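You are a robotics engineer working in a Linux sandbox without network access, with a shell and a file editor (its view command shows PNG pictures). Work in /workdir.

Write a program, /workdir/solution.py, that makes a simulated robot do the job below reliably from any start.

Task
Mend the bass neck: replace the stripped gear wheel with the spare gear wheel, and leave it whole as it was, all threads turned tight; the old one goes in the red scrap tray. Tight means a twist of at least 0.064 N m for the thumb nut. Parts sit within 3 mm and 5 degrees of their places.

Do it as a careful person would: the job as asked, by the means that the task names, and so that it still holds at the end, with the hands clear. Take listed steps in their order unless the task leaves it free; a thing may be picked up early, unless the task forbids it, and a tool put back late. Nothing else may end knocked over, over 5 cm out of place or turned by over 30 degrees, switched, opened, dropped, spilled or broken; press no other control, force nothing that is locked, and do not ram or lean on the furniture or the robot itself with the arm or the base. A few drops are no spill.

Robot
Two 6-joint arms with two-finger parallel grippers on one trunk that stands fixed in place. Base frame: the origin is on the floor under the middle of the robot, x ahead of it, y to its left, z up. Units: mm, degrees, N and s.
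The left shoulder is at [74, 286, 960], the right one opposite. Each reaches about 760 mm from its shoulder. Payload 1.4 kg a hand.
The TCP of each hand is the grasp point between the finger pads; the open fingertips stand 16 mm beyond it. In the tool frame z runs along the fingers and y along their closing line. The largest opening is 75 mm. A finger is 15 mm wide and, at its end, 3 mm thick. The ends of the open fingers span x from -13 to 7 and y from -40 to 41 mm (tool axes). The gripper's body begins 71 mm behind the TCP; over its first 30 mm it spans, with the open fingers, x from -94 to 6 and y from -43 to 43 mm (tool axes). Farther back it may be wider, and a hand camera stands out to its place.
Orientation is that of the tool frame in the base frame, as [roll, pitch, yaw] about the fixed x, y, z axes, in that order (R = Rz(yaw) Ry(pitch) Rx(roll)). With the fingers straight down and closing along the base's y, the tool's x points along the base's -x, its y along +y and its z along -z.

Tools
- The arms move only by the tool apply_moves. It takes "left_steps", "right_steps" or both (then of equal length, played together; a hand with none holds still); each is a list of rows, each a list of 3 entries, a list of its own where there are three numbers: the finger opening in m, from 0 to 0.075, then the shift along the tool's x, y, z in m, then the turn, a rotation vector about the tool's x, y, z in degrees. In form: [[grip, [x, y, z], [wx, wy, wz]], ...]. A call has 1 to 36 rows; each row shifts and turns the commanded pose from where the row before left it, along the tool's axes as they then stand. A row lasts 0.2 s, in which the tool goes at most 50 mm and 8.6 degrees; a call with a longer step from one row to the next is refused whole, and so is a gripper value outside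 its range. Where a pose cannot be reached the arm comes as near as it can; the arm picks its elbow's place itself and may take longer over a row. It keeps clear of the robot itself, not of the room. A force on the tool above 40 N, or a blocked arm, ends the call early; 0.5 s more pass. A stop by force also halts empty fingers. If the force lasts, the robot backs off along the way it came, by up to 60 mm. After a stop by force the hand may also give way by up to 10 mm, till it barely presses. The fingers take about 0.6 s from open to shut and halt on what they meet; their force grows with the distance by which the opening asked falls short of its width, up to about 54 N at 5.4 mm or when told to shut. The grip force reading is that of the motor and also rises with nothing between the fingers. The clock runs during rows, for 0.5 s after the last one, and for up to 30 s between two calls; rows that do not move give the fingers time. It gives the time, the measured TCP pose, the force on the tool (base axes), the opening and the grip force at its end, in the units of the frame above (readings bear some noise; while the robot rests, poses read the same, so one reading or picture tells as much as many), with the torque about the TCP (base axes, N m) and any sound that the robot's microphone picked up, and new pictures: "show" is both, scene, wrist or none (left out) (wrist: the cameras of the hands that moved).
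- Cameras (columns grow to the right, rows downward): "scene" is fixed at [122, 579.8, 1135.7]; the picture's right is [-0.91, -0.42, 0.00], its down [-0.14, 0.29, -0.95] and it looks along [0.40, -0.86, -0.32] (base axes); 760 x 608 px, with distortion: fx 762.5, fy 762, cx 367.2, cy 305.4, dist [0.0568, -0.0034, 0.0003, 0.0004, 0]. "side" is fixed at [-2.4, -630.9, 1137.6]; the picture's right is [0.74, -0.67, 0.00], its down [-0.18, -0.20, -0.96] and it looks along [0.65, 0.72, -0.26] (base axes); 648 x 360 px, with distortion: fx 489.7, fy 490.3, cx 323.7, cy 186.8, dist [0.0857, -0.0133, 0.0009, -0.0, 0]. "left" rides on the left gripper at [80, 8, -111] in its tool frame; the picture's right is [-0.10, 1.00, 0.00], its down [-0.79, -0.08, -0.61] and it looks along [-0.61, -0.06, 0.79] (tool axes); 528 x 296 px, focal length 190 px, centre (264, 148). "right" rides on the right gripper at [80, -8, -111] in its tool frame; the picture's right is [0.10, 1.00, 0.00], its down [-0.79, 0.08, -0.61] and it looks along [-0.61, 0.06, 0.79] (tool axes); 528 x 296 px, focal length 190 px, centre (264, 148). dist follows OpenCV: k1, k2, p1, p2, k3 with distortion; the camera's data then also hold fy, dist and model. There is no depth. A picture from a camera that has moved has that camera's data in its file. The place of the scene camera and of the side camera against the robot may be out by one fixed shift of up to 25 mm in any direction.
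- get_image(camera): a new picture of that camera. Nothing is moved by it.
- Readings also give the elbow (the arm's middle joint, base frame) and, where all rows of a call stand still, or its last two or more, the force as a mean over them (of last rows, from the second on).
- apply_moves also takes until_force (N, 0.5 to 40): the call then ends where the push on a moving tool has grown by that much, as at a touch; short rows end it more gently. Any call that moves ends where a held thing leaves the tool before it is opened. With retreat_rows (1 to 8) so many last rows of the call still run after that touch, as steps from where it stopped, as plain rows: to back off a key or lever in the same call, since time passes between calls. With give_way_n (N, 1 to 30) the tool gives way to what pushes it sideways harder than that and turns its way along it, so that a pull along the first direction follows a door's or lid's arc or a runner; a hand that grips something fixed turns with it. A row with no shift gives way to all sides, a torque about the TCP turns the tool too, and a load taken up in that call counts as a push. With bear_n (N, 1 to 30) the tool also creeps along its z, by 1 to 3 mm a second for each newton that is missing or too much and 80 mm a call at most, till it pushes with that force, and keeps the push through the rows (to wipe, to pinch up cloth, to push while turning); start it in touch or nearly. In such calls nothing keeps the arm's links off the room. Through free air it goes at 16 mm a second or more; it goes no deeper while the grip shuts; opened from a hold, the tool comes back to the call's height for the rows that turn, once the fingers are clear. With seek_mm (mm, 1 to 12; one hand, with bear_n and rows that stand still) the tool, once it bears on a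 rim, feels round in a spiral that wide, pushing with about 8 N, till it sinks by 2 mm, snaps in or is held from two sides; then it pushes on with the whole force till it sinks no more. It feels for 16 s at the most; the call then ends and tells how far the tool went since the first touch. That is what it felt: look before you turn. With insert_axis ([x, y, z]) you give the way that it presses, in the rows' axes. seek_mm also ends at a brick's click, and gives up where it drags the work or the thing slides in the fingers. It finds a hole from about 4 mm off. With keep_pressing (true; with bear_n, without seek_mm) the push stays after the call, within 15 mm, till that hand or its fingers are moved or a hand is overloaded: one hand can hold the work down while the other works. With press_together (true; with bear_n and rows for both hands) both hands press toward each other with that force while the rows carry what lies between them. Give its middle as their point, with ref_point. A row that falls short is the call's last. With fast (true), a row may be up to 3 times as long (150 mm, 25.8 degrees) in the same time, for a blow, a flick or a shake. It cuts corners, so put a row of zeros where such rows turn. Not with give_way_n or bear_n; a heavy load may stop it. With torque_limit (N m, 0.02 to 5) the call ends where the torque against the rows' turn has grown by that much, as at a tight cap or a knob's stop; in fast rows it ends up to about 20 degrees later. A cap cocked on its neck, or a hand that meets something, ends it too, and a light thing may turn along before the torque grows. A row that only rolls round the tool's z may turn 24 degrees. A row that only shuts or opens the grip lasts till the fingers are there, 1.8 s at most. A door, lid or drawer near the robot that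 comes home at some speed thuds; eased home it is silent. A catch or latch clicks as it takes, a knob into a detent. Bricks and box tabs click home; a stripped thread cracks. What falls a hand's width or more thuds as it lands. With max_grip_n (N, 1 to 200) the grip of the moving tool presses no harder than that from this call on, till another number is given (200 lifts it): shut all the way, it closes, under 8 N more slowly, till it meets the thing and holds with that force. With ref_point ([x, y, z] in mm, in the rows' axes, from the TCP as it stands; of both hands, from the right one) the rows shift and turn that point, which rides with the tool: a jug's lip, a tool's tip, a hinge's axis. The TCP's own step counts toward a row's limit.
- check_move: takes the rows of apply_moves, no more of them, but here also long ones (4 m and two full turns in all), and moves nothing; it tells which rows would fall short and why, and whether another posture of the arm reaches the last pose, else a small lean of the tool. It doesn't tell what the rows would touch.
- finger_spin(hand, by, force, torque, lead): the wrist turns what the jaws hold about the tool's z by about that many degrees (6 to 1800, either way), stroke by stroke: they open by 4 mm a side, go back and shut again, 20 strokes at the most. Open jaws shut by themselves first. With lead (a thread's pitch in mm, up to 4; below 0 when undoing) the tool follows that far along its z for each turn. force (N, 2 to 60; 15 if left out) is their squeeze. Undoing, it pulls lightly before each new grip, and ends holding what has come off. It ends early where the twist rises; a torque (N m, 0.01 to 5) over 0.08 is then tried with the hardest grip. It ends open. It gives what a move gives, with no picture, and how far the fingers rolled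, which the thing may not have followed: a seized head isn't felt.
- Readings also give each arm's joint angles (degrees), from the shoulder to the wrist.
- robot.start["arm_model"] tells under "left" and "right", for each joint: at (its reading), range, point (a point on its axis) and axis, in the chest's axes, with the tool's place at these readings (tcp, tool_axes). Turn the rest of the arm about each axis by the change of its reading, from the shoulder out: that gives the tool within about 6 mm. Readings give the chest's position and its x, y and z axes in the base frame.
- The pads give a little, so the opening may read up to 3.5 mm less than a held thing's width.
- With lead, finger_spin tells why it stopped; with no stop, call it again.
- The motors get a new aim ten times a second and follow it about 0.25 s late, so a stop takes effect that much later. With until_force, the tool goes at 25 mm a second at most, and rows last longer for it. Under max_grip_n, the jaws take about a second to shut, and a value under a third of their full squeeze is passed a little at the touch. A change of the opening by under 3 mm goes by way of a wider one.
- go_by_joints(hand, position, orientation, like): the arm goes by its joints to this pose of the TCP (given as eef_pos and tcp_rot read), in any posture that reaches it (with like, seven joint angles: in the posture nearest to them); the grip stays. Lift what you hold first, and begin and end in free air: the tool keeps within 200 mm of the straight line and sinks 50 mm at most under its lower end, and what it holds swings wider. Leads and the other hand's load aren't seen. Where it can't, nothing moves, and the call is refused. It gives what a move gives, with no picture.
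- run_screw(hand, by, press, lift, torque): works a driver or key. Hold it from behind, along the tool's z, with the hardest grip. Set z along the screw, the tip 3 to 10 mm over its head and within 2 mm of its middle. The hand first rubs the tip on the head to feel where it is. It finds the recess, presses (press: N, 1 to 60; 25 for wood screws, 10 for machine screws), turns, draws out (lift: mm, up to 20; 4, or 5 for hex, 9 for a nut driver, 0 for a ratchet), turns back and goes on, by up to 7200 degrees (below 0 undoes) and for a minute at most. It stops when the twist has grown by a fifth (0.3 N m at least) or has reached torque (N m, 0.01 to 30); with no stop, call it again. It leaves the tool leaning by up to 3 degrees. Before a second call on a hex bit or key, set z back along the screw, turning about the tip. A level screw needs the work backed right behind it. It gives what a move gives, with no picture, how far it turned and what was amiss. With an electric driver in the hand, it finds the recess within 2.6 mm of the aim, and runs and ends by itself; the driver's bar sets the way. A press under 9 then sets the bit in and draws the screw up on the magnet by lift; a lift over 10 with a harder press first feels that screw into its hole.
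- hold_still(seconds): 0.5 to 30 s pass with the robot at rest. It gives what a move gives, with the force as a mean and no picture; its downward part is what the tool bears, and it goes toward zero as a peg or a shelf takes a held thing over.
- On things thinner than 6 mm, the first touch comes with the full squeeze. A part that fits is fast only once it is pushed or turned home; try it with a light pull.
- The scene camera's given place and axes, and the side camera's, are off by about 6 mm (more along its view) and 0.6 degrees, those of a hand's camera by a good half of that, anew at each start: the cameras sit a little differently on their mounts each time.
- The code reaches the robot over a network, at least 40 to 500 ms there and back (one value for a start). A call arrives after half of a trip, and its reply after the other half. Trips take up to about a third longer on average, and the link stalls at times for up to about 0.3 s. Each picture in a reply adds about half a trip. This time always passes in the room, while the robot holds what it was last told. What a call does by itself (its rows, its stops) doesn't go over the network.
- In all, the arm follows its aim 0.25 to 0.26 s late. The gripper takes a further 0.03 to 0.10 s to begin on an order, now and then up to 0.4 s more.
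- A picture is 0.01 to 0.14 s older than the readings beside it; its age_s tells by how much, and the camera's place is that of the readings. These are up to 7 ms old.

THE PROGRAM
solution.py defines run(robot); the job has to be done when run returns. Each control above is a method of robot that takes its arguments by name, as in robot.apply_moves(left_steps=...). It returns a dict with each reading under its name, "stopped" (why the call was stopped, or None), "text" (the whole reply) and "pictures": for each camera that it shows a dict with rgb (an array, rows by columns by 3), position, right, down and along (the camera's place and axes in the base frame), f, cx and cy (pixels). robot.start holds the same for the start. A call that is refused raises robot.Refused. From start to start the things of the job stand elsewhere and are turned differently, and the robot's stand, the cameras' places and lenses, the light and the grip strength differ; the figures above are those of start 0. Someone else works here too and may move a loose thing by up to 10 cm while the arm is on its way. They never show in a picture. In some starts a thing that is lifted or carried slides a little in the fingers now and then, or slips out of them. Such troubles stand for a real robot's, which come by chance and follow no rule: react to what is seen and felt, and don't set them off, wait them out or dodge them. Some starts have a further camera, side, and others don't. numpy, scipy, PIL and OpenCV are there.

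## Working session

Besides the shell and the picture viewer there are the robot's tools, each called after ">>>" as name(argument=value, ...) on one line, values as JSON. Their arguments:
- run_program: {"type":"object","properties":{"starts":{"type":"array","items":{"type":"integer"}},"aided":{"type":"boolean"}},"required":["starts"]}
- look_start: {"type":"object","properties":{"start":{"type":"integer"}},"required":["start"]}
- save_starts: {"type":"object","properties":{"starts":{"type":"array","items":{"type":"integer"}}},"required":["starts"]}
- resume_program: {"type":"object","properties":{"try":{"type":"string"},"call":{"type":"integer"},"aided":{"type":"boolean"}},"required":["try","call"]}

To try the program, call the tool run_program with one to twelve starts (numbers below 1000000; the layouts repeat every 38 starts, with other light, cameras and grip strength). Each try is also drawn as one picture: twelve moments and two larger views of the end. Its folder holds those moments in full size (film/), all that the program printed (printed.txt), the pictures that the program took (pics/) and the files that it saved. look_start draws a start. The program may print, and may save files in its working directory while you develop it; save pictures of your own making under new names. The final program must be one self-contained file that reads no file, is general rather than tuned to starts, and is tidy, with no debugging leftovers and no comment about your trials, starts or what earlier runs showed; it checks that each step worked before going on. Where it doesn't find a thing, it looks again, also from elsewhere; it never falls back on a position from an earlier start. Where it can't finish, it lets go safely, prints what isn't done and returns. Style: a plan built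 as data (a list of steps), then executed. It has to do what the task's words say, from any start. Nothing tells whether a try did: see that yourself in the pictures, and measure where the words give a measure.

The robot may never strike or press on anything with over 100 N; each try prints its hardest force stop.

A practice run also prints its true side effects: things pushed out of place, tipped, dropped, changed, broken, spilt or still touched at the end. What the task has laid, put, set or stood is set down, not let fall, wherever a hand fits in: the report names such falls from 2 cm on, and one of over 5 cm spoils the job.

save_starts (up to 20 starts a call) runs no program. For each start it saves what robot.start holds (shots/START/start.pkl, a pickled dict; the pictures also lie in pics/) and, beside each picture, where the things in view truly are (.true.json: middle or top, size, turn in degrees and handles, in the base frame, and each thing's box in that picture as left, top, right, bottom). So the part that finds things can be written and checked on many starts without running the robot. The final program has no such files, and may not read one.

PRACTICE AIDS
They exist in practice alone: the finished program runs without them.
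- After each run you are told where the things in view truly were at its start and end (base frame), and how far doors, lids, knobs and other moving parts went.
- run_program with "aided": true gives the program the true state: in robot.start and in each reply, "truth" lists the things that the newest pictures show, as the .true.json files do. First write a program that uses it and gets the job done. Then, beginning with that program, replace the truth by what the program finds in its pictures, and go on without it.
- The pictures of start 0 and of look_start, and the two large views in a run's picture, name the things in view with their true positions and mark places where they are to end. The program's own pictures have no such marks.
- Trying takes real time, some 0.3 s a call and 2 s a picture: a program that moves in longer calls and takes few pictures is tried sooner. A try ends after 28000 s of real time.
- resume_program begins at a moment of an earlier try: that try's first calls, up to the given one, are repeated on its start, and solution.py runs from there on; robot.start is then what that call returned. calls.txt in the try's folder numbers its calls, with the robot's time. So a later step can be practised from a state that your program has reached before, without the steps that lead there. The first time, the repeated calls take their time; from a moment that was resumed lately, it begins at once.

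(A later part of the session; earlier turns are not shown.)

```bash
cd /workdir; cat src/a_base.py src/b_arm.py
```

```text
"""Replace the stripped gear wheel of a bass tuner, guided by the hand cameras.

Lengths are in mm and angles in radians, unless a name says otherwise.
"""
import itertools
from collections import namedtuple

import cv2
import numpy as np
from scipy import ndimage
from scipy.optimize import least_squares, minimize
from scipy.spatial.transform import Rotation

UP = np.array([0.0, 0.0, 1.0])
DEG = np.pi / 180

# The parts of a tuner. seat: the height of a part's underside below the top of the stack;
# tint: how much warmer, greener and lighter than the blue mat it looks.
Part = namedtuple("Part", "name radius height seat tint")
NUT = Part("thumb nut", 9.0, 8.0, 8.0, (0.28, -0.05, -1.2))
WASHER = Part("washer", 8.0, 5.0, 13.0, (0.33, 0.02, 0.8))
OLD = Part("stripped gear wheel", 12.5, 8.0, 21.0, (1.1, 0.05, -0.65))
SPARE = Part("spare gear wheel", 12.5, 8.0, 21.0, (1.45, 0.3, 0.2))
TUNER_GRID = (76.0, 54.0)       # along and across the neck
STACK_OVER_TABLE = 82.0

# The right gripper in its tool frame (the left one is its mirror image).
TIP = 16.0
FINGER = np.array([(-44.0, 2.05, -26.55), (-17.85, 0.2, 1.75), (-4.8, 0.1, 15.7), (5.15, 0.2, 15.95),
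                   (5.85, 2.6, 16.35), (5.95, 7.5, -11.1), (6.3, 24.05, -51.4)])
FINGER_HULL = np.array([(6, 3, 16), (-5, 3, 16), (6, 8, -11), (-20, 3, 0), (6, 16, -31), (-44, 8, -26),
                        (6, 25, -50), (-45, 25, -50), (-68, 8, -38), (-92, 8, -44)], float)
BODY_HULL = np.array([(6, 48, -71), (6, -48, -71), (-94, 48, -71), (-94, -48, -71), (45, -8, -116),
                      (85, 3, -106), (85, -19, -106), (101, 3, -122), (101, -19, -122)], float)
CAMERA_PLACE = np.array([80.3, -8.0, -110.6])
CAMERA_AXES = Rotation.from_matrix([[0.0973, -0.7868, -0.6095], [0.9953, 0.0768, 0.0598],
                                    [-0.0003, -0.6124, 0.7906]]).as_matrix()


class Trouble(Exception):
    """A step that did not work out."""


class Lost(Trouble):
    """A part that can't be found."""


class Stopped(Trouble):
    """A move that ended early."""


# ---------------------------------------------------------------- geometry

def turn(vector):
    return cv2.Rodrigues(np.asarray(vector, float))[0]


def turn_vector(matrix):
    return Rotation.from_matrix(matrix).as_rotvec()


def pointing(heading, lean=0.0):
    """Tool axes for fingers that point down, leaning by lean towards where the camera faces."""
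    return turn([0, 0, heading]) @ np.diag([-1.0, 1.0, -1.0]) @ turn([0, -lean, 0])


def heading_of(axes):
    return np.arctan2(-axes[0, 1], axes[1, 1])


def length(vector):
    return float(np.linalg.norm(vector))


def unit(vectors):
    return vectors / np.maximum(np.linalg.norm(vectors, axis=-1, keepdims=True), 1e-9)


def at_height(point, z):
    return np.array([point[0], point[1], z], float)


def circle(count):
    angle = (np.arange(count) + 0.5) * 2 * np.pi / count
    return np.stack([np.cos(angle), np.sin(angle), 0 * angle], -1)


class Chain:
    """An arm's kinematics."""
    JOINTS = [0, 1, 3, 4, 5, 6]

    def __init__(self, start, side):
        model = start["arm_model"][side]
        chest = np.array(start["chest position"], float)
        axes = np.array(start["chest axes"], float).T
        self.home = np.radians(np.array(model["at"])[self.JOINTS])
        self.low, self.high = np.radians(np.array(model["range"])[self.JOINTS]).T
        self.points = np.array(model["point"])[self.JOINTS] @ axes.T + chest
        self.axes = unit(np.array(model["axis"])[self.JOINTS] @ axes.T)
        self.tcp = axes @ model["tcp"] + chest
        self.tool = Rotation.from_matrix(axes @ np.array(model["tool_axes"]).T).as_matrix()

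    def links(self, joints):
        rot, shift, axes, points = np.eye(3), np.zeros(3), [], []
        for axis, point, angle in zip(self.axes, self.points, joints - self.home):
            axes.append(rot @ axis)
            points.append(rot @ point + shift)
            rot = rot @ turn(axis * angle)
            shift = points[-1] - rot @ point
        return rot @ self.tcp + shift, rot @ self.tool, np.array(axes), np.array(points)

    def pose(self, joints):
        return self.links(joints)[:2]

    def solve(self, place, rot, joints):
        """Joint angles for a pose, near the given ones; None if out of reach. Limits aren't looked at."""
        for _ in range(40):
            tcp, tool, axes, points = self.links(joints)
            miss = np.r_[place - tcp, 200 * turn_vector(rot @ tool.T)]
            if length(miss) < 0.01:
                return joints
            slope = np.vstack([np.cross(axes, tcp - points).T, 200 * axes.T])
            step = np.linalg.solve(slope.T @ slope + 20 * np.eye(6), slope.T @ miss)
            joints = joints + step * min(1.0, 0.4 / np.abs(step).max())
        return None

    def room(self, joints):
        """The least angle that is left to a joint's end or to a straight elbow."""
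        return min((joints - self.low).min(), (self.high - joints).min(), joints[2] - 14 * DEG)


# ---------------------------------------------------------------- pictures

def sample(image, pixels):
    flat = pixels.reshape(-1, 2)
    values = ndimage.map_coordinates(image, [flat[:, 1], flat[:, 0]], order=1, mode="nearest")
    return values.reshape(pixels.shape[:-1])


def find_edges(image, pixels, normals, reach):
    """Along each normal, the offset and the strength of the best rising edge within reach."""
    along = np.arange(-reach - 1, reach + 1.01, 0.25)
    profile = sample(image, pixels[:, None] + along[None, :, None] * normals[:, None])
    rise = ndimage.gaussian_filter1d(profile[:, 4:] - profile[:, :-4], 1.5, axis=1)
    along = along[2:-2]
    peak = np.zeros(rise.shape, bool)
    peak[:, 1:-1] = (rise[:, 1:-1] >= rise[:, 2:]) & (rise[:, 1:-1] > rise[:, :-2])
    score = peak * np.sqrt(np.maximum(rise, 0)) * np.exp(-0.5 * (along / (0.9 * reach)) ** 2)
    best, row = np.clip(score.argmax(1), 1, len(along) - 2), np.arange(len(pixels))
    before, top, after = rise[row, best - 1], rise[row, best], rise[row, best + 1]
    fine = np.clip(0.5 * (before - after) / np.minimum(before - 2 * top + after, -1e-6), -1, 1)
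    return along[best] + 0.25 * fine, top * peak[row, best]


def fit_edges(measure, prior, reaches, start=None, noise=0.4, tolerance=0.55):
    """Fit parameters of prior covariance prior to edges.

    measure(x, reach) gives each edge's offset in pixels, its weight and the offset's slope by x.
    Returns the parameters, their covariance and which edges agree with them.
    """
    stiffness = np.linalg.inv(prior)
    x = np.zeros(len(prior)) if start is None else np.array(start, float)
    for reach in reaches:
        offset, trust, slope = measure(x, reach)
        step = np.zeros(len(x))
        for _ in range(6):
            miss = offset - slope @ step
            weight = trust / (1 + (miss / (0.25 * reach)) ** 2) ** 2 / noise ** 2
            normal = slope.T @ (slope * weight[:, None]) + stiffness
            step = np.linalg.solve(normal, slope.T @ (weight * offset) - stiffness @ x)
        x = x + step
    return x, np.linalg.inv(normal), (trust > 0.2) & (np.abs(miss) < tolerance)


class View:
    """A picture and the pose of the camera that took it."""

    def __init__(self, picture, place=None, axes=None):
        self.picture = picture
        self.rgb = picture["rgb"].astype(np.float32)
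        self.grey = self.rgb.mean(2)
        self.free = np.ones(self.grey.shape, np.float32)
        self.tint = None
        self.focal = np.array([picture["f"], picture.get("fy", picture["f"])])
        self.centre = np.array([picture["cx"], picture["cy"]]) - 0.5
        self.bend = picture["dist"][:2] if "dist" in picture else (0.0, 0.0)
        self.place = np.array(picture["position"], float) if place is None else place
        self.axes = np.array([picture[k] for k in ("right", "down", "along")]).T if axes is None else axes

    def posed(self, place, axes):
        view = object.__new__(View)
        view.__dict__.update(self.__dict__, place=place, axes=axes)
        return view

    def moved(self, x):
        return self.posed(self.place + x[:3], turn(x[3:6]) @ self.axes)

    def stretch(self, flat):
        square = np.minimum((flat ** 2).sum(-1, keepdims=True), 2.0)
        return 1 + self.bend[0] * square + self.bend[1] * square ** 2

    def project(self, points):
        local = (np.asarray(points) - self.place) @ self.axes
        flat = local[..., :2] / np.maximum(local[..., 2:], 1e-3)
        return self.centre + self.focal * flat * self.stretch(flat)

    def on_plane(self, pixels, z):
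        bent = flat = (np.asarray(pixels, float) - self.centre) / self.focal
        for _ in range(4):
            flat = bent / self.stretch(flat)
        rays = np.concatenate([flat, np.ones(flat.shape[:-1] + (1,))], -1) @ self.axes.T
        return self.place + rays * (z - self.place[2]) / np.minimum(rays[..., 2:], -1e-3)

    def sees(self, pixels):
        """1 where a pixel is in the picture and clear of the gripper."""
        size = np.array(self.grey.shape[::-1])
        inside = ((pixels > 2) & (pixels < size - 3)).all(-1)
        return inside * (sample(self.free, pixels) > 0.99)

    def from_above(self, image, middle, half, step=1.0):
        """The image as a map of the level plane through middle: values, validity and the points."""
        line = np.arange(-half, half + 1e-6, step)
        points = np.stack(np.broadcast_arrays(line[None] + middle[0], line[:, None] + middle[1], middle[2]), -1)
        pixels = np.clip(self.project(points), -1e4, 1e4).astype(np.float32)
        return cv2.remap(image, pixels, None, cv2.INTER_LINEAR), self.sees(pixels) > 0, points

    def normals(self, points, tangents, outward):
        """Pixels of outline points, and the outline's normals there."""
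        pixels = self.project(points)
        along = self.project(points + 0.01 * tangents) - pixels
        normals = unit(np.stack([along[:, 1], -along[:, 0]], -1))
        side = ((self.project(points + 0.01 * outward) - pixels) * normals).sum(1)
        return pixels, normals * np.where(side < 0, -1, 1)[:, None]

    def outline(self, top, radius, height, count=48, axes=np.eye(3)):
        """The outline of an upright cylinder: its points, their pixels and the normals."""
        outward = circle(count) @ axes.T
        points = top + radius * outward
        points -= np.outer(((self.place - points) * outward).sum(1) > 0, height * axes[:, 2])
        return (points,) + self.normals(points, np.cross(axes[:, 2], outward), outward)

    def shift_slope(self, points, normals):
        """How far edges move along their normals as the points shift."""
        pixels = self.project(points)
        return np.stack([((self.project(points + 0.01 * e) - pixels) * normals).sum(1) * 100
                         for e in np.eye(3)], -1)

    def pose_slope(self, points, normals):
        """How far edges move along their normals as the camera shifts and turns."""
        slope = self.shift_slope(points, normals)
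        return -np.hstack([slope, np.cross(points - self.place, slope)])

    def hide(self, points, margin=3):
        corners = np.clip(self.project(points), -3000, 3000)
        hull = cv2.convexHull(np.round(corners * 16).astype(np.int32))
        cv2.fillConvexPoly(self.free, hull, 0.0, cv2.LINE_8, 4)
        cv2.polylines(self.free, [hull], True, 0.0, margin, cv2.LINE_8, 4)


class Mount:
    """Where a hand's camera sits in the tool frame, found from the fingers' outline in its pictures."""
    SAMPLES = (8, 5, 4, 2, 8, 12)

    def __init__(self, side):
        self.mirror = np.array([1.0, 1.0 if side == "right" else -1.0, 1.0])
        self.place = CAMERA_PLACE * self.mirror
        self.axes = self.mirror[:, None] * CAMERA_AXES * [self.mirror[1], 1, 1]
        self.shots = []
        self.nominal = (self.place, self.axes)

    def finger_outline(self, view, opening):
        points, tangents, flip = [], [], []
        for side in (1, -1):
            corners = (FINGER + [0, opening / 2, 0]) * [1, side, 1]
            for a, b, count in zip(corners, corners[1:], self.SAMPLES):
                for share in (np.arange(count) + 1) / (count + 1):
                    points.append(a + share * (b - a))
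                    tangents.append(side * (b - a))
        points = np.array(points)
        pixels = view.project(points)
        along = view.project(points + 0.01 * np.array(tangents)) - pixels
        return points, pixels, unit(np.stack([along[:, 1], -along[:, 0]], -1))

    def learn(self, picture, opening):
        """Take in one more picture of the wide open, empty fingers."""
        self.shots.append((View(picture, *self.nominal), opening))
        shifts = np.array(list(itertools.product(np.arange(-11.0, 11.1), repeat=3)))
        score = 0
        for view, width in self.shots[-3:]:
            points, _, normals = self.finger_outline(view, width)
            light = ndimage.gaussian_filter(np.log(view.grey + 10), 0.8)
            pixels = view.project(points[None] - shifts[:, None])
            rise = sample(light, pixels + 1.5 * normals) - sample(light, pixels - 1.5 * normals)
            score = score + np.clip(rise, -0.2, 0.4).mean(1)

        def measure(x, reach):
            found = []
            for shot, gap in self.shots:
                shot = shot.moved(x)
                spots, seen, outward = self.finger_outline(shot, gap)
                offset, strength = find_edges(shot.grey, seen, outward, reach)
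                found.append((offset, np.clip((strength - 5) / 15, 0, 1), shot.pose_slope(spots, outward)))
            return [np.concatenate(column) for column in zip(*found)]

        prior = np.diag([3.0] * 3 + [0.3 * DEG] * 3) ** 2
        x, _, _ = fit_edges(measure, prior, (3, 2, 1.5, 1.5), np.r_[shifts[score.argmax()], 0, 0, 0], 0.25)
        fitted = self.shots[0][0].moved(x)
        self.place, self.axes = fitted.place, fitted.axes

    def view(self, picture, opening):
        """The picture as a view in the tool frame, with the gripper masked."""
        view = View(picture, self.place, self.axes)
        base = np.array([(6.3, 25.5, -68.0), (6.0, 0.0, -68.0), (-90.0, 2.0, -68.0), (-90.0, 25.5, -68.0)])
        for side in (1, -1):
            for piece in (FINGER[1:6], np.vstack([FINGER[[0, 1, 5, 6]], base])):
                view.hide((piece + [0, opening / 2, 0]) * [1, side, 1])
        view.hide(np.array(list(itertools.product((7.0, -90.0), (-48.0, 48.0), (-61.0, -115.0)))))
        return view


# ---------------------------------------------------------------- the arms

class Load:
    """A part in the fingers: the middle of its underside and its axes, in the tool frame."""

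    def __init__(self, part, bottom, pose):
        place, rot = pose
        self.part, self.bottom, self.axes = part, rot.T @ (bottom - place), rot.T
        self.bottom[1] = 0.0

    def rims(self, margin=0.0):
        rim = circle(12) * (self.part.radius + margin)
        return self.bottom + np.vstack([rim - margin * UP, rim + (self.part.height + margin) * UP]) @ self.axes.T


class Arm:
    """One arm: its motion, and its true pose as far as the readings and the pictures tell it.

    The true pose is that of the joint readings plus an error. The error (an offset and some play
    in each joint, and a shift of the whole) is estimated by a Kalman filter from sightings of the nuts.
    """
    PLAY = np.array([0.15, 0.15, 0.25, 0.25, 0.2, 0.2]) * DEG
    STICKING = np.array([0.2, 0.5, 0.45, -0.3, 0.12, 0.25]) * DEG

    def __init__(self, robot, side):
        self.robot, self.side = robot, side
        self.chain = Chain(robot.start, side)
        self.mount = Mount(side)
        self.error = np.zeros(15)
        self.doubt = np.diag(np.r_[np.array([3, 2, 3, 3, 3, 3]) * DEG, self.PLAY, [12.0] * 3]) ** 2
        self.joints = self.chain.home
        self.read(robot.start)
        self.aim = self.joints
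        self.grip = 75.0
        self.load = None
        self.parked = self.sighted = False
        self.mount.learn(robot.start["pictures"][side], self.opening)
        self.mat = mat_colour(robot.start["pictures"][side])

    def read(self, reply):
        self.reply = reply
        self.opening = reply[self.side + "_opening"]
        self.twist = reply[self.side + "_torque"][2]
        rough = np.radians(np.array(reply[self.side + "_joint angles"])[Chain.JOINTS])
        rot = Rotation.from_euler("xyz", reply[self.side + "_tcp_rot"], degrees=True).as_matrix()
        joints = self.chain.solve(np.array(reply[self.side + "_eef_pos"]), rot, rough)
        joints = rough if joints is None else joints
        moved, self.joints = np.abs(joints - self.joints), joints
        kept = np.exp(-0.2 - moved / (0.5 * DEG))
        fade = np.r_[np.ones(6), kept, np.ones(3)]
        self.error = self.error * fade
        drift = (0.04 * DEG) ** 2 * moved / DEG
        self.doubt = np.outer(fade, fade) * self.doubt + np.diag(np.r_[drift, self.PLAY ** 2 * (1 - kept ** 2), 0, 0, 0])

    @property
    def slack(self):
        return self.error[:6] + self.error[6:12]

    def pose(self, joints=None):
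        """The true pose of the tool."""
        place, rot = self.chain.pose((self.joints if joints is None else joints) + self.slack)
        return place + self.error[12:], rot

    def tips(self):
        """The true place of the point between the fingertips."""
        place, rot = self.pose()
        return place + TIP * rot[:, 2]

    def bearing(self, point):
        """The heading from the arm's base to a point."""
        out = point - self.chain.points[0]
        return np.arctan2(out[1], out[0])

    def holds(self, part):
        return -4.0 < self.opening - 2 * part.radius < 1.7 or (part is OLD and 20 < self.opening < 26)

    def hull(self, opening):
        """Points on the outside of the hand, in the tool frame."""
        fingers = np.vstack([(FINGER_HULL + [0, opening / 2, 0]) * [1, side, 1] for side in (1, -1)])
        return np.vstack([fingers, BODY_HULL * self.mount.mirror])

    def lowest(self):
        """The true height of the hand's lowest point."""
        place, rot = self.pose()
        return place[2] + (self.hull(self.opening) @ rot[2]).min()

    def joints_for(self, place, rot, near=None):
        """The joint readings at which the tool truly has this pose; None if there are none."""
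        if near is None:
            near = np.array([self.bearing(place) * self.chain.axes[0, 2], 0.8, 1.2, 1.1, np.pi / 2, 0.0])
            twist = turn_vector(self.chain.pose(near)[1].T @ rot)[2]
            near[5] = twist * np.sign(self.chain.axes[5] @ self.chain.tool[:, 2])
        joints = self.chain.solve(place - self.error[12:], rot, near + self.slack)
        return None if joints is None else joints - self.slack

    def room_at(self, place, rot):
        joints = self.joints_for(place, rot)
        return -np.pi if joints is None else self.chain.room(joints)

    # -- seeing

    def hand_view(self):
        """The hand camera's latest picture, as a view in the tool frame."""
        if self.side not in self.reply.get("pictures", {}):
            self.reply["pictures"] = self.robot.get_image(camera=self.side)["pictures"]
        view = self.mount.view(self.reply["pictures"][self.side], self.opening)
        view.tint = tints(view.rgb, self.mat)
        return view

    def view(self):
        """The hand camera's latest picture without the load, posed as the filter has it."""
        view, (place, rot) = self.hand_view(), self.pose()
        if self.load:
            view.hide(self.load.rims(1.5))
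        return view.posed(place + rot @ view.place, rot @ view.axes)

    def camera_doubt(self, view):
        """The slope of the camera's pose by the filter's state, and the pose's covariance."""
        _, _, axes, points = self.chain.links(self.joints + self.slack)
        by_joint = np.vstack([np.cross(axes, view.place - self.error[12:] - points).T, axes.T])
        slope = np.hstack([by_joint, by_joint, np.eye(6, 3)])
        return slope, slope @ self.doubt @ slope.T + np.diag([0.1] * 3 + [0.05 * DEG] * 3) ** 2

    def correct(self, view, change, left):
        """Take in that the camera's pose differs from the view's by change, with the covariance left."""
        slope, spread = self.camera_doubt(view)
        gain = self.doubt @ slope.T @ np.linalg.inv(spread)
        self.error = self.error + gain @ change
        self.doubt = self.doubt - gain @ (spread - left) @ gain.T
        self.sighted = True

    # -- moving

    def play(self, path, grips=None, **options):
        """Send the arm's aim through these joint readings, a row for each."""
        grips = [self.grip] * len(path) if grips is None else grips
        show = options.pop("show", "none")
        for first in range(0, len(path), 36):
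            rows, (place, rot) = [], self.chain.pose(self.aim)
            for joints, grip in zip(path[first:first + 36], grips[first:first + 36]):
                next_place, next_rot = self.chain.pose(joints)
                rows.append([float(grip) / 1000, (rot.T @ (next_place - place) / 1000).tolist(),
                             np.degrees(turn_vector(rot.T @ next_rot)).tolist()])
                place, rot, self.aim, self.grip = next_place, next_rot, joints, grip
            last = first + 36 >= len(path)
            try:
                reply = self.robot.apply_moves(**{self.side + "_steps": rows}, show=show if last else "none", **options)
            except self.robot.Refused as refusal:
                self.aim = self.joints
                raise Trouble(f"a move was refused: {refusal}")
            self.read(reply)
            if reply["stopped"] or "short by" in reply["text"] or "out of reach" in reply["text"]:
                self.aim = self.joints
                raise Stopped(f"the {self.side} arm stopped: {reply['stopped'] or 'out of reach'}")
        if self.load and not self.holds(self.load.part):
            raise Trouble(f"the {self.load.part.name} has left the fingers")

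    def line(self, place, rot, step, arch=0.0):
        """Joint readings from the aim straight to a true pose, with the middle of the way raised by arch."""
        origin, tool = self.pose(self.aim)
        goal, way = self.joints_for(place, rot), length(place - origin)
        if goal is None or self.chain.room(goal) < 0:
            raise Trouble(f"the {self.side} arm can't reach {np.round(place)}")
        count = int(np.ceil(max(1, way / step, np.abs(goal - self.aim).max() / (6 * DEG),
                                length(turn_vector(tool.T @ rot)) / (6 * DEG))))
        path = []
        for share in np.arange(1, count + 1) / count:
            blend = self.aim + share * (goal - self.aim)
            point, rise = origin + share * (place - origin), min(arch, 0.6 * way * min(share, 1 - share))
            choices = (self.joints_for(point + part * rise * UP, self.pose(blend)[1], blend) for part in (1, 0.5, 0))
            path.append(next((joints for joints in choices if joints is not None and self.chain.room(joints) > 0), blend))
        return self.in_small_steps(self.aim, path)

    def in_small_steps(self, joints, path):
        fine = []
        for goal in path:
            (a, rot_a), (b, rot_b) = self.chain.pose(joints), self.chain.pose(goal)
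            count = int(max(length(b - a) / 40, length(turn_vector(rot_a.T @ rot_b)) / (7.5 * DEG))) + 1
            fine += [joints + (goal - joints) * (k + 1) / count for k in range(count)]
            joints = goal
        return fine

    def shake(self, joints):
        """A dying wiggle about these readings, which frees the joints from their friction."""
        return [joints + self.STICKING * size * (-1) ** k for k, size in enumerate(np.linspace(2, 0.2, 12))] + [joints]

    def tremble(self, place, rot, radius=0.0, **options):
        """Creep to a true pose and spiral round it, trembling so that friction doesn't hold the joints back."""
        path = self.line(place, rot, 1.5)
        for k in range(1, int(9 * radius)):
            offset = turn([0, 0, 2.6 * np.sqrt(k)])[:, 0] * np.sqrt(k * radius / 9)
            path.append(self.joints_for(place + offset, rot, path[-1]))
        path += self.line(place, rot, 100.0)[-1:] * 4
        sizes = 1.5 * np.minimum(1, np.arange(len(path))[::-1] / 4) * (-1) ** np.arange(len(path))
        self.play(list(path + sizes[:, None] * self.STICKING), **options)

    def go(self, place, rot, grip=None, step=25.0, arch=0.0, shake=False, **options):
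        """Go to a true pose in a straight line."""
        path = self.line(place, rot, step, arch)
        self.grip = self.grip if grip is None else grip
        self.play(path + (self.shake(path[-1]) if shake else path[-1:]), **options)

    def settle(self, place, rot, **options):
        """Go to a true pose in free air, and learn by how much the arm sags there."""
        self.go(place, rot, shake=True, **options)
        self.aim = self.joints

    def swing(self, place, headings, rise=0.0, round_point=(0.0, 0.0), **options):
        """Roll the upright tool from the first heading to the second, with a point of it (x, y) kept at place."""
        path, joints = [], self.aim
        count = int(abs(headings[1] - headings[0]) / (7 * DEG)) + 1
        for share in np.arange(1, count + 1) / count:
            rot = pointing(np.interp(share, (0, 1), headings))
            joints = self.joints_for(place + share * rise * UP - rot @ at_height(round_point, 0), rot, joints)
            if joints is None:
                raise Trouble(f"the {self.side} hand can't turn over {np.round(place)}")
            path.append(joints)
        self.play(self.in_small_steps(self.aim, path) + path[-1:], **options)

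    def close(self, force=200, **options):
        self.grip = 0.0
        self.play([self.aim] * 2, max_grip_n=force, **options)

    def open(self, opening):
        self.grip, self.load = opening, None
        self.play([self.aim] * 2)
```

```bash
cd /workdir; cat src/c_head.py src/d_mat.py
```

```text
# ---------------------------------------------------------------- the headstock

def nut_like_spots(view, middle, half):
    """Dark rings round a bright stud in the level plane through middle: rows of x, y and contrast."""
    light, valid, points = view.from_above(np.log(view.rgb.max(2) + 8), middle, half)
    radius = np.hypot(*np.mgrid[-14:15, -14:15])

    def mean(image, low, high):
        ring = ((radius >= low) & (radius < high)).astype(np.float32)
        return cv2.filter2D(image.astype(np.float32), -1, ring / ring.sum())

    body = mean(light, 4.5, 7.5)
    score = np.minimum(ndimage.maximum_filter(mean(light, 0, 1.6), 3) - body, mean(light, 10.5, 13) - body)
    score *= mean(valid, 0, 7) > 0.8
    peaks = (score == ndimage.maximum_filter(score, 11)) & (score > 0.3)
    spots = np.c_[points[peaks][:, :2], score[peaks]]
    return spots[np.argsort(-spots[:, 2])[:14]]


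def fit_nuts(view, tops, prior, start=None, reaches=(4, 3, 2, 1.5, 1.5)):
    """The change of the camera's pose that lays the nuts' outlines on the picture."""
    def measure(x, reach):
        moved = view.moved(x)
        points, pixels, normals = map(np.concatenate, zip(*[moved.outline(t, NUT.radius, NUT.height) for t in tops]))
        pixels = pixels + x[6] * normals
        offset, strength = find_edges(view.grey, pixels, normals, reach)
        trust = np.clip((strength - 6) / 20, 0, 1) * view.sees(pixels)
        return offset, trust, np.c_[moved.pose_slope(points, normals), np.ones(len(points))]

    spread = np.diag([0.0] * 6 + [0.15 ** 2])
    spread[:6, :6] = prior
    x, left, good = fit_edges(measure, spread, reaches, None if start is None else np.r_[start, 0])
    return x[:6], left[:6, :6], good.reshape(len(tops), -1).mean(1)


class Head:
    """The four tuners. All places are reckoned from where their nuts were first seen."""

    def __init__(self, middle, heading):
        self.middle, self.heading = np.array(middle, float), heading
        self.along, self.across = turn([0, 0, heading])[:, :2].T
        self.tops = np.array([self.middle + (a * TUNER_GRID[0] * self.along + b * TUNER_GRID[1] * self.across) / 2
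                              for a in (-1, 1) for b in (-1, 1)])
        self.marks = list(range(4))
        self.table = self.middle[2] - STACK_OVER_TABLE
        self.work = self.others = None      # the top of the stripped tuner's stack, and the other three

    @classmethod
    def find(cls, view, prior):
        """The headstock in a view from high above, or None."""
        best, found = 2.0, None
        for z in view.place[2] - np.array([180.0, 225.0, 280.0]):
            spots = nut_like_spots(view, view.on_plane(view.centre, z), 220)[:, :2]
            for a, b in itertools.permutations(spots, 2):
                scale = length(b - a) / TUNER_GRID[0]
                across = np.array([a[1] - b[1], b[0] - a[0]]) * TUNER_GRID[1] / TUNER_GRID[0]
                corners = np.array([a, b, a + across, b + across])
                gaps = np.linalg.norm(spots[None] - corners[:, None], axis=2)
                if abs(scale - 1) < 0.15 and (gaps.min(1) < 10).sum() >= 3:
                    head = cls(view.place + (at_height(corners.mean(0), z) - view.place) / scale,
                               np.arctan2(b[1] - a[1], b[0] - a[0]))
                    shares = fit_nuts(view, head.tops, prior, reaches=(6, 4, 3, 2, 1.5))[2]
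                    if shares.sum() > best:
                        best, found = shares.sum(), head
        return found

    def rings(self):
        return np.vstack([self.tops[k] + 13 * circle(8) for k in self.marks])

    @staticmethod
    def face(view, middle, radius):
        """Pixels of a ring's half on the camera's side, or None where they are hidden."""
        outward = circle(40)
        pixels = view.project(middle + radius * outward[outward @ unit(at_height(view.place - middle, 0)) > 0.2])
        return pixels if len(pixels) and view.sees(pixels).all() else None

    def pick_stripped(self, views):
        """The stripped gear wheel is dull brown where the others are yellow."""
        yellows = []
        for top in self.tops:
            faces = [(view, self.face(view, top - (WASHER.seat + 0.5) * UP, 11.3)) for view in views]
            seen = [np.median(sample(view.rgb[..., 1] - view.rgb[..., 2], pixels))
                    for view, pixels in faces if pixels is not None]
            yellows.append(np.median(seen) if seen else np.inf)
        worst, *others = np.argsort(yellows)
        if not yellows[worst] < 0.6 * yellows[others[0]] < np.inf:
            raise Trouble("no gear wheel looks stripped")
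        self.work, self.others = self.tops[worst], others

    def shows(self, view, part):
        """Whether this part is the top one on the stud, by the colour where its face should be."""
        pixels = self.face(view, self.work - (part.seat - part.height) * UP, part.radius - 2.3)
        if pixels is None:
            return False
        warm, green = (np.median(sample(view.tint[..., k], pixels)) for k in range(2))
        return (warm > 1.0 and green > 0.12) == (part is SPARE)

    def stands_higher(self, view):
        """By how much the mended tuner's nut stands higher than the others."""
        def measure(x, reach):
            points, pixels, normals = view.outline(self.work + x * UP, NUT.radius, NUT.height)
            offset, strength = find_edges(view.grey, pixels, normals, reach)
            return offset, np.clip((strength - 3) / 12, 0, 1) * view.sees(pixels), view.shift_slope(points, normals)[:, 2:]

        fits = [fit_edges(measure, np.array([[25.0]]), (3, 2, 1.5), [start]) for start in (-5.0, 0.0, 5.0)]
        return max(fits, key=lambda fit: fit[2].sum())[0][0]

    def guesses(self, view, prior):
        """Changes of the camera's pose that lay the nuts on nut-like spots, the likeliest first."""
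        tops, spots = self.tops[self.marks], nut_like_spots(view, self.middle, 110)
        whiten, tried = np.linalg.inv(np.linalg.cholesky(prior)), {}
        for top, spot in itertools.product(tops, spots):
            gaps = np.linalg.norm(spots[None, :, :2] - (tops - top)[:, None, :2] - spot[:2], axis=2)
            pairs = tuple((k, j) for k, j in enumerate(gaps.argmin(1)) if gaps[k, j] < 14)
            if len(pairs) < 2 or pairs in tried or length(spot[:2] - top[:2]) > 60:
                continue
            mine, seen = map(list, zip(*pairs))
            pixels = view.project(np.c_[spots[seen, :2], tops[mine, 2]])
            fit = least_squares(lambda x: np.r_[(view.moved(x).project(tops[mine]) - pixels).ravel(), whiten @ x],
                                np.zeros(6), x_scale=[1] * 3 + [0.01] * 3)
            tried[pairs] = (fit.cost - 6 * len(pairs), fit.x)
        return [x for _, x in sorted(tried.values(), key=lambda entry: entry[0])[:3]]

    def sight(self, arm):
        """Correct the arm's pose by the nuts in its picture. Gives the number of nuts that were seen."""
        view = arm.view()
        prior, tops = arm.camera_doubt(view)[1], self.tops[self.marks]
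        shown = np.array([view.sees(view.outline(top, NUT.radius, NUT.height)[1]).mean() for top in tops])
        fits = [fit_nuts(view, tops, prior)]
        if fits[0][2].sum() < 0.7 * shown.sum():
            fits += [fit_nuts(view, tops, prior, start) for start in self.guesses(view, prior)]
        change, left, shares = max(fits, key=lambda fit: fit[2].sum())
        count = int((shares > 0.5).sum())
        if count < 1 or shares.sum() < 0.55 * shown.sum():
            return 0
        arm.correct(view, change, left)
        return count


# ---------------------------------------------------------------- the mat and what lies on it

def log_colours(rgb):
    return np.log(cv2.GaussianBlur(rgb.astype(np.float32), (0, 0), 0.8) + 4)


def mat_colour(picture):
    """The logarithm of the blue mat's colour, as this camera renders it."""
    colours = log_colours(picture["rgb"]).reshape(-1, 3)
    blue = np.where(colours.mean(1) > np.log(30), colours[:, 2] - colours[:, 0], -9)
    level = np.percentile(blue, 93)
    for _ in range(4):
        near = np.abs(blue - level) < 0.12
        level = np.median(blue[near])
    return np.median(colours[near], 0)


def tints(rgb, mat):
    """For each pixel, how much warmer, greener and lighter than the mat it is."""
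    return (log_colours(rgb) - mat) @ np.array([[1, -0.5, 1 / 3], [0, 1, 1 / 3], [-1, -0.5, 1 / 3]], np.float32)


def mat_mask(view):
    warm, green, light = np.moveaxis(view.tint, -1, 0)
    return ((np.abs(warm + 0.02) < 0.22) & (np.abs(green) < 0.08) & (light > -1.5) & (light < 0.55)) * view.free


def red_mask(view):
    warm, green, _ = np.moveaxis(view.tint, -1, 0)
    return ((warm > 0.8) & (green < -0.17 * warm)) * view.free


def likeness(view, part):
    """An image that is about 0 on the mat and 1 on the part."""
    weights = np.array(part.tint) / np.array([0.1, 0.06, 0.25]) ** 2
    return view.tint @ (weights / (weights @ part.tint)).astype(np.float32)


def fit_part(view, part, top, spread, axes=np.eye(3)):
    """Lay a part's outline on its edges against the mat: its top's middle, and the share that was found."""
    image = -likeness(view, part)

    def measure(x, reach):
        points, pixels, normals = view.outline(top + x[:3], part.radius + x[3], part.height, axes=axes)
        offset, strength = find_edges(image, pixels, normals, reach)
        slope = view.shift_slope(points, normals)
        outward = circle(len(points)) @ axes.T
        trust = np.clip((strength - 0.05) / 0.1, 0, 1) * view.sees(pixels + normals)
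        return offset, trust, np.c_[slope, (slope * outward).sum(1)]

    x, _, good = fit_edges(measure, np.diag(np.r_[spread, 0.5]) ** 2, (6, 4, 3.5, 3), noise=0.7, tolerance=1.3)
    _, pixels, normals = view.outline(top + x[:3], part.radius, part.height, axes=axes)
    return top + x[:3], min(1.0, good.mean() / max(view.sees(pixels + normals).mean(), 0.5))


def find_part(view, part, middle, half):
    """Where such a part lies on the mat within half of middle, or None."""
    step, mask, plane = (1.0 if half < 150 else 2.0), mat_mask(view), middle + part.height * UP
    mat, valid, points = view.from_above(mask, plane, half, step)
    body = view.from_above(np.clip(2 * likeness(view, part), 0, 1) * (1 - mask), plane, half, step)[0] * valid
    size = int((part.radius + 14) / step)
    radius = step * np.hypot(*np.mgrid[-size:size + 1, -size:size + 1])

    def mean(image, low, high):
        ring = ((radius >= low) & (radius < high)).astype(np.float32)
        return cv2.filter2D(image.astype(np.float32), -1, ring / ring.sum(), borderType=cv2.BORDER_CONSTANT)

    outer = (part.radius + 2, part.radius + 12)
    score = mean(body, 4.0, part.radius) * mean(mat, *outer) / np.maximum(mean(valid, *outer), 0.5)
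    score = cv2.GaussianBlur(score, (0, 0), 1.0)
    peaks = (score == ndimage.maximum_filter(score, int(16 / step))) & (score > 0.2)
    best, found = 0.5, None
    for top in points[peaks][np.argsort(-score[peaks])[:10]]:
        top, share = fit_part(view, part, top, (5.0, 5.0, 0.01))
        face = view.project(top + (part.radius + 3) / 2 * circle(24))
        ring = view.project(top - part.height / 2 * UP + (part.radius + 9) * circle(32))
        around = sample(mask, ring) > 0.5
        if around.sum() < 10 or view.sees(face).mean() < 0.6 or unit(view.place - top)[2] < 0.5:
            continue
        tint = np.array([np.median(sample(view.tint[..., k], face)) for k in range(3)])
        tint[2] -= np.median(sample(view.tint[..., 2], ring[around]))
        oddness = {kind: length((tint - kind.tint) / [0.35, 0.12, 0.45]) for kind in (NUT, WASHER, OLD, SPARE)}
        expected = np.exp(-(length(top - plane) / 15) ** 2)
        quality = share * min(1.0, around.sum() / view.sees(ring).sum()) - 0.11 * oddness[part] ** 2 + 0.25 * expected
        if quality > best and min(oddness, key=oddness.get) is part:
            best, found = quality, top - part.height * UP
    return found


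class Tray:
    """The red scrap tray."""
    HALF, WALL, HEIGHT, FLOOR = np.array([55.0, 40.0]), 5.0, 28.0, 4.0

    def __init__(self, middle, heading):
        self.middle, self.heading, self.axes = middle, heading, turn([0, 0, heading])
        box = itertools.product(*zip(-self.HALF, self.HALF), (0.0, self.HEIGHT))
        self.corners = middle + np.array(list(box)) @ self.axes.T
        self.floor = middle + self.FLOOR * UP

    def match(self, view, red):
        """How well the tray's outline and the red pixels cover each other."""
        hull = cv2.convexHull(np.round(np.clip(view.project(self.corners), -3000, 3000) * 16).astype(np.int32))
        shape = cv2.fillConvexPoly(np.zeros(red.shape, np.float32), hull, 1.0, cv2.LINE_8, 4) * view.free
        common = (shape * red).sum()
        return common / max(shape.sum() + red.sum() - common, 0.7 * cv2.contourArea(hull) / 256, 1.0)

    @classmethod
    def find(cls, view, middle):
        """The tray in a view of the mat around middle, or None."""
        red = cv2.morphologyEx(red_mask(view), cv2.MORPH_CLOSE, np.ones((5, 5))) * view.free
        plan, valid, points = view.from_above(red, middle + cls.HEIGHT / 2 * UP, 400, 4.0)
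        density = cv2.blur(plan * valid, (17, 17))
        if density.max() < 0.6:
            return None
        guess = at_height(points[density > 0.95 * density.max()].mean(0), middle[2])
        rows, columns = np.nonzero(red)
        far = np.linalg.norm(view.on_plane(np.c_[columns, rows], guess[2] + cls.HEIGHT / 2) - guess, axis=1) > 120
        red[rows[far], columns[far]] = 0

        def posed(x):
            return cls(guess + [x[0], x[1], 0], x[2] / 50)

        fits = [minimize(lambda x: -posed(x).match(view, red), np.zeros(3), method="Nelder-Mead", options={
            "initial_simplex": np.array([0, 0, 50 * heading]) + 10 * np.eye(4, 3), "xatol": 0.3, "fatol": 0.002})
            for heading in np.arange(4) * np.pi / 4]
        best = min(fits, key=lambda fit: fit.fun)
        return posed(best.x) if -best.fun > 0.75 else None

    def still_there(self, view):
        """Whether what the view shows of the tray's place is red."""
        red, valid, points = view.from_above(red_mask(view), self.middle + self.HEIGHT * UP, 70, 2.0)
        inside = valid & (np.abs((points - self.middle) @ self.axes)[..., :2] < self.HALF - 5).all(-1)
        return inside.sum() < 50 or red[inside].mean() > 0.8

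    def beyond(self, points):
        """How far points lie outside the tray, seen from above."""
        return (np.abs(((points - self.middle) @ self.axes)[..., :2]) - self.HALF).max(-1)

    def covers(self, points):
        return self.beyond(points) < np.where(points[..., 2] > self.middle[2] + self.HEIGHT + 3, 15, 3)

    def clears(self, points):
        """Which of the points in or over the tray don't touch its walls."""
        return (self.beyond(points) < -self.WALL) | (points[..., 2] > self.middle[2] + self.HEIGHT + 3)

    def holds(self, view, part):
        """Whether something of the part's size hides the red of the floor."""
        floor, valid, points = view.from_above(red_mask(view), self.middle + (self.FLOOR + part.height) * UP, 70)
        inside = (np.abs((points - self.middle) @ self.axes)[..., :2] < self.HALF - self.WALL - 3).all(-1)
        hidden = cv2.morphologyEx((valid & inside & (floor < 0.5)).astype(np.uint8), cv2.MORPH_OPEN, np.ones((4, 4)))
        return hidden.sum() > part.radius ** 2


class Space:
    """What is known to be free: any point that a camera has seen the mat through."""

    def __init__(self):
        self.views = []

    def add(self, view):
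        mask = cv2.erode(mat_mask(view), np.ones((3, 3)), borderType=cv2.BORDER_CONSTANT, borderValue=0)
        self.views = self.views[:16] + self.views[16:][-8:] + [(view, mask)]

    def free(self, points):
        flat = points.reshape(-1, 3)
        free = np.zeros(len(flat), bool)
        for view, mask in self.views:
            free[~free] = sample(mask, view.project(flat[~free])) > 0.9
        return free.reshape(points.shape[:-1])
```

```bash
cd /workdir; sed -n 1,330p src/e_job.py
```

```text
# ---------------------------------------------------------------- getting about

# Where the hands look over the bench from: x, y, z, heading and lean (degrees).
LOOKOUTS = {"right": [(380, -110, 930, 30, 0), (400, -40, 920, 100, 0), (420, -160, 920, -40, 0),
                      (300, 0, 920, 45, 0), (450, -100, 920, 25, 15), (330, -280, 920, -20, 0)],
            "left": [(450, 130, 920, -95, 0), (400, 60, 920, -35, 0), (420, 80, 920, 45, 0),
                     (560, 80, 900, -25, 25), (300, 150, 920, -30, 0)]}
MOST_RISK = 40          # so many points of the hand's hull, at most, may pass through unseen space
Way = namedtuple("Way", "cost risk arm place rot")
PARKING = {"right": (240, -280, 1000, 0, 5), "left": (240, 300, 1000, 0, 5)}


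def pose_from(row):
    return np.array(row[:3], float), pointing(row[3] * DEG, row[4] * DEG)


class Bench:
    """The two arms, what they know of the bench, and how they move loose parts about on it."""

    def __init__(self, robot):
        self.left, self.right = Arm(robot, "left"), Arm(robot, "right")
        self.head = self.tray = None
        self.space = Space()
        self.places = {}        # where each loose part was last seen, or lost
        self.attempt = 0
        self.dice = np.random.default_rng(1)

    def on_table(self, point):
        return at_height(point, self.head.table)

    def safe_height(self, arm, rot):
        """The height of the TCP at which the whole hand clears the headstock."""
        return self.head.middle[2] + 24 - (arm.hull(50) @ rot[2]).min()

    def rise(self, arm):
        """Go straight up until the hand truly is higher than the headstock."""
        for _ in range(3):
            place, rot = arm.pose()
            if not self.head or place[2] > self.safe_height(arm, rot) - 6:
                return
            place = at_height(place, self.safe_height(arm, rot) + 5)
            inward = unit(at_height(arm.chain.points[0] - place, 0))
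            back = next((back for back in range(0, 60, 5) if arm.room_at(place + back * inward, rot) > 3 * DEG), 0)
            arm.go(place + back * inward, rot, step=12.0)
            if arm.pose()[0][2] < place[2] - 11:
                arm.aim = arm.joints
        raise Trouble(f"the {arm.side} hand doesn't get clear of the work")

    def park(self, arm):
        if not arm.parked:
            self.rise(arm)
            arm.go(*pose_from(PARKING[arm.side]), step=40.0, arch=25.0)
            arm.parked = True

    def travel(self, arm, place, rot, grip=None):
        """Go to a pose, or over it if it is low, with the other arm out of the way; and look."""
        self.park(self.left if arm is self.right else self.right)
        arm.parked = False
        self.rise(arm)
        if self.head:
            place = at_height(place, max(place[2], self.safe_height(arm, rot)))
        arm.settle(place, rot, grip=grip, arch=25.0, show="wrist")
        if arm.opening > 74 and len(arm.mount.shots) < 6:
            arm.mount.learn(arm.reply["pictures"][arm.side], arm.opening)
        if self.head:
            self.head.sight(arm)
        view = arm.view()
        if arm.sighted:
            self.space.add(view)
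        return view

    def reach(self, arm, place, rot, tolerance, **options):
        """Bring the tool to a pose in free air, as exactly as the nuts in the picture tell it."""
        for _ in range(6):
            arm.settle(place, rot, show="wrist", **options)
            self.head.sight(arm)
            if (np.abs(arm.tips() - place - TIP * rot[:, 2]) < tolerance).all():
                return

    def risk(self, points, wanted=None):
        """For each point, how likely it is to be inside something."""
        height = points[..., 2] - self.head.middle[2]
        clear = self.space.free(points)
        clear |= (height > 10) & (np.linalg.norm((points - self.head.middle)[..., :2], axis=-1) < 150)
        clear |= (height > 35) & (np.linalg.norm(points[..., :2], axis=-1) < 520)
        if self.tray:
            clear = np.where(self.tray.covers(points), self.tray.clears(points), clear)
        for part, place in self.places.items():
            if part is not wanted:
                clear &= np.linalg.norm(points - place, axis=-1) > part.radius + 7
        return ~clear * np.where(height > 25, 0.1, 1.0)

    def ways_to(self, arm, point, opening, wanted=None, leans=(0, 10, 20, 30, 35, 40, 45, 50)):
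        """Ways to bring the fingertips down on a point, the cheapest first."""
        poses = []
        for lean in np.array(leans) * DEG:
            for roll in np.arange(-105, 106, 10) * DEG:
                heading = arm.bearing(point) + roll
                rot, forward = pointing(heading, lean), turn([0, 0, heading])[:, 0]
                place = point - rot @ [6.0, 0.0, TIP] - forward * 5.5 * max(0.0, 1 - lean / (45 * DEG))
                room = arm.room_at(at_height(place, self.safe_height(arm, rot)), rot)
                if room > 2 * DEG:
                    poses.append((lean / (10 * DEG) + abs(roll) + max(0.0, 3 - room / (5 * DEG)), place, rot))
            if poses and lean >= poses[0][0] * 10 * DEG + 20 * DEG:
                break
        margins = np.array([(x, y, z) for x, y in ((6, 0), (-6, 0), (0, 6), (0, -6)) for z in (2, 25, 50)])
        ways = []
        for cost, place, rot in poses:
            risk = self.risk(place + (arm.hull(opening) @ rot.T)[:, None] + margins, wanted).sum()
            ways.append(Way(cost + risk + self.dice.normal() * 0.5 * self.attempt, risk, arm, place, rot))
        return sorted(ways, key=lambda way: way.cost)

    def vantage(self, arm, points, roll):
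        """A pose from which the hand's camera sees these points well."""
        middle, shot, choices = points.mean(0), arm.hand_view(), []
        out = turn([0, 0, arm.bearing(middle)])
        for lean, back, side in itertools.product((0, 15, 30), range(-40, 201, 20), (-50, 0, 50)):
            rot = pointing(arm.bearing(middle) + roll, lean * DEG)
            place = at_height(middle + out @ [-back, side, 0], self.safe_height(arm, rot) + 25)
            view = shot.posed(place + rot @ shot.place, rot @ shot.axes)
            seen = view.sees(view.project(points)).mean()
            choices.append((seen - length(view.place - middle) / 1000 - lean / 300, place, rot))
        for _, place, rot in sorted(choices, key=lambda choice: -choice[0]):
            if arm.room_at(place, rot) > 4 * DEG and self.risk(place + arm.hull(75) @ rot.T).sum() < 1.5:
                return place, rot
        raise Trouble(f"the {arm.side} hand has no view of {np.round(middle)}")

    def views_of(self, points, arms):
        """Ever more views: first of these points, if there are any, then of the whole bench."""
        for arm in arms if points is not None else []:
            for roll in (0, 70, -70):
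                try:
                    pose = self.vantage(arm, points, roll * DEG)
                except Trouble:
                    continue
                yield self.travel(arm, *pose, grip=None if arm.load else 75)
        for arm in arms:
            for row in LOOKOUTS[arm.side]:
                yield self.travel(arm, *pose_from(row), grip=None if arm.load else 75)

    def nearest_first(self, point):
        return sorted((self.right, self.left), key=lambda arm: length(point - arm.chain.points[0]))

    def locate(self, part):
        """Look for a loose part, and note where it lies."""
        last = self.places.get(part)
        middle = self.on_table(self.head.middle) if last is None else last
        for view in self.views_of(None if last is None else last + 50 * circle(12), self.nearest_first(middle)):
            place = find_part(view, part, middle, 300)
            if place is not None:
                self.places[part] = place
                return
        raise Lost(f"the {part.name} is nowhere to be seen")

    def locate_tray(self, arms):
        for view in self.views_of(self.tray and self.tray.corners, arms):
            tray = Tray.find(view, self.on_table(self.head.middle))
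            if tray:
                self.tray = tray
                return view
        raise Trouble("the red tray is nowhere to be seen")

    # -- loose parts

    def pick(self, part, way):
        """Pick a part off the mat, with the fingertips down at the mat. Tells whether that worked."""
        arm, rot, offset, opening = way.arm, way.rot, way.place - self.places[part], 2 * part.radius + 18
        seen = find_part(self.travel(arm, way.place, rot, opening), part, self.places[part], 140)
        if seen is None:
            self.locate(part)
            return False
        moved, self.places[part] = length(seen - self.places[part]), seen
        if moved > 12:
            return False
        arm.settle(seen + offset + 25 * UP, rot, step=15.0, show="wrist")
        steep = unit(arm.view().place - seen)[2] > 0.6
        if steep:
            seen = find_part(arm.view(), part, seen, 20)
            if seen is None or length(seen - self.places[part]) > 8:
                return False
        goal = seen + offset - 7 * UP
        for _ in range(4):
            arm.tremble(goal, rot, show="wrist")
            seen = find_part(arm.view(), part, at_height(seen, arm.lowest()), 20) if steep else None
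            miss = np.zeros(3) if seen is None else at_height(seen + offset - arm.pose()[0], 0)
            if length(miss) < 2:
                break
            goal = goal + miss
        arm.close()
        if not arm.holds(part):
            arm.open(opening)
            return False
        arm.load = Load(part, at_height(self.places.pop(part) if seen is None else seen, arm.lowest()), arm.pose())
        self.places.pop(part, None)
        return True

    def best_way(self, part, arm, leans):
        """The best way to a loose part: with this hand and these leans, or else with any; and whether it is the former."""
        point, opening = self.places[part], 2 * part.radius + 18
        choices = [(way.cost, way, True) for way in self.ways_to(arm, point, opening, part, leans)[:1]]
        if not choices or choices[0][0] > 8:
            choices += [(way.cost + 6, way, False)
                        for helper in (self.right, self.left) for way in self.ways_to(helper, point, opening, part)[:1]]
        if not choices:
            raise Trouble(f"no hand reaches the {part.name}")
        return min(choices, key=lambda choice: choice[0])[1:]

    def look_round(self, part, arm, leans):
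        """Look at a part from more sides, until there is a clear way to it."""
        place = self.places[part]
        for view in self.views_of(place + 50 * circle(12), self.nearest_first(place)[:1]):
            seen = find_part(view, part, place, 140) if length(view.place - place) < 300 else None
            self.places[part] = self.places[part] if seen is None else seen
            if self.best_way(part, arm, leans)[0].risk < 4:
                return

    def take(self, part, arm, leans):
        """Get a loose part into this hand; where it can't reach, any hand first brings the part nearer."""
        looked = None
        for _ in range(7):
            if part not in self.places:
                self.locate(part)
            way, direct = self.best_way(part, arm, leans)
            if way.risk > 4 and (looked is None or length(looked - self.places[part]) > 20):
                self.look_round(part, arm, leans)
                looked, (way, direct) = self.places[part], self.best_way(part, arm, leans)
            if way.risk > MOST_RISK:
                raise Trouble(f"no hand can get at the {part.name}")
            if self.pick(part, way):
                if direct:
                    return
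                self.lay_aside(way.arm)
        raise Trouble(f"the {part.name} could not be picked up")

    def free_spots(self):
        """Clear places on the mat near the work, the best first."""
        line = np.arange(-260, 261, 4.0)
        points = self.on_table(self.head.work) + np.stack(np.meshgrid(line, line, 1.0), -1)[:, :, 0]
        room = 4 * ndimage.distance_transform_edt(self.risk(points) == 0)
        score = np.minimum(room, 42) - 0.1 * np.linalg.norm(points - self.head.work, axis=-1)
        for arm, most in ((self.right, 460), (self.left, 500)):
            score[np.linalg.norm((points - arm.chain.points[0])[..., :2], axis=-1) > most] = -99
        while score.max() > -15:
            best = points[np.unravel_index(score.argmax(), score.shape)]
            score[np.linalg.norm(points - best, axis=-1) < 18] = -99
            yield self.on_table(best)

    def lower(self, arm, point, rot, press):
        """Set the load down on a point, let go and rise."""
        part, points = arm.load.part, np.vstack([arm.load.rims(), arm.hull(arm.opening)]) @ rot.T
        place = at_height(point - rot @ arm.load.bottom, point[2] - points[:, 2].min())
        arm.settle(place + 16 * UP, rot, step=15.0)
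        arm.go(place - press * UP, rot, step=4.0)
        arm.open(2 * part.radius + 16)
        self.places[part] = self.on_table(point)
        self.rise(arm)

    def lay_aside(self, arm):
        """Lay the load on a clear spot of the mat that both hands can reach."""
        part, choices = arm.load.part, []
        opening = 2 * part.radius + 18
        for rank, spot in enumerate(itertools.islice(self.free_spots(), 8)):
            again = self.ways_to(self.right, spot, opening, leans=(0,))
            for way in self.ways_to(arm, spot, opening) if again else []:
                tilt = np.arccos(min(1.0, (way.rot @ arm.load.axes)[2, 2]))
                if tilt < 35 * DEG and way.risk < MOST_RISK:
                    choices.append((way.cost + again[0].cost + tilt / (8 * DEG) + 0.7 * rank, spot, way.place, way.rot))
            if choices and min(choice[0] for choice in choices) < 0.7 * rank + 1.5:
                break
        taken = []
        for _, spot, place, rot in sorted(choices, key=lambda choice: choice[0]):
            if any(length(spot - other) < 1 for other in taken):
                continue
            view = self.travel(arm, place, rot)
            mat, valid, points = view.from_above(mat_mask(view), spot, 24)
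            if (valid & (mat < 0.5) & (np.linalg.norm(points - spot, axis=-1) < 24)).sum() < 60:
                self.lower(arm, spot, rot, 5.0)
                return
            taken.append(spot)
        raise Trouble(f"there is no room on the mat for the {part.name}")

    def recover(self):
        """After a trouble: note what was lost, lay down what is held, and get the hands off the work."""
        for arm in (self.right, self.left):
            if arm.load and not arm.holds(arm.load.part):
                self.places[arm.load.part] = self.on_table(arm.tips())
                arm.open(30)
            if not arm.load and arm.grip == 0:
                arm.open(min(75.0, arm.opening + 14))
            self.rise(arm)
            if arm.load:
                self.lay_aside(arm)


# ---------------------------------------------------------------- the repair

class Repair(Bench):
    """The steps of the job. Each checks its result, raises Trouble if that is wrong, and may be repeated."""

    def __init__(self, robot):
        super().__init__(robot)
        self.taken_off = set()
        self.strokes = 0        # half turns by which the nut is undone
        self.idle_twists = []   # what the wrist's own friction reads as

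    def tcp_at(self, depth):
        """The place of the upright TCP over the stud with the fingertips so far below the top of the stack."""
        return self.head.work + (TIP - depth) * UP

    def stroke_ends(self):
        bearing = self.right.bearing(self.head.work)
        return bearing - 90 * DEG, bearing + 90 * DEG

    def grip_axes(self, part):
        """Gear wheels are gripped across the neck, clear of the worm; the washer along it, in full view."""
        if part is NUT:
            return pointing(self.stroke_ends()[1])
        bearing = self.right.bearing(self.head.work)
        heading = self.head.heading + (90 * DEG if part is WASHER else 0.0)
        return pointing(bearing + (heading - bearing + 90 * DEG) % np.pi - 90 * DEG)

    def find_head(self):
        arm, views = self.right, []
        for count, view in enumerate(self.views_of(None, [arm])):
            if not self.head:
                self.head = Head.find(view, arm.camera_doubt(view)[1])
                if not self.head or not self.head.sight(arm):
                    self.head = None
```

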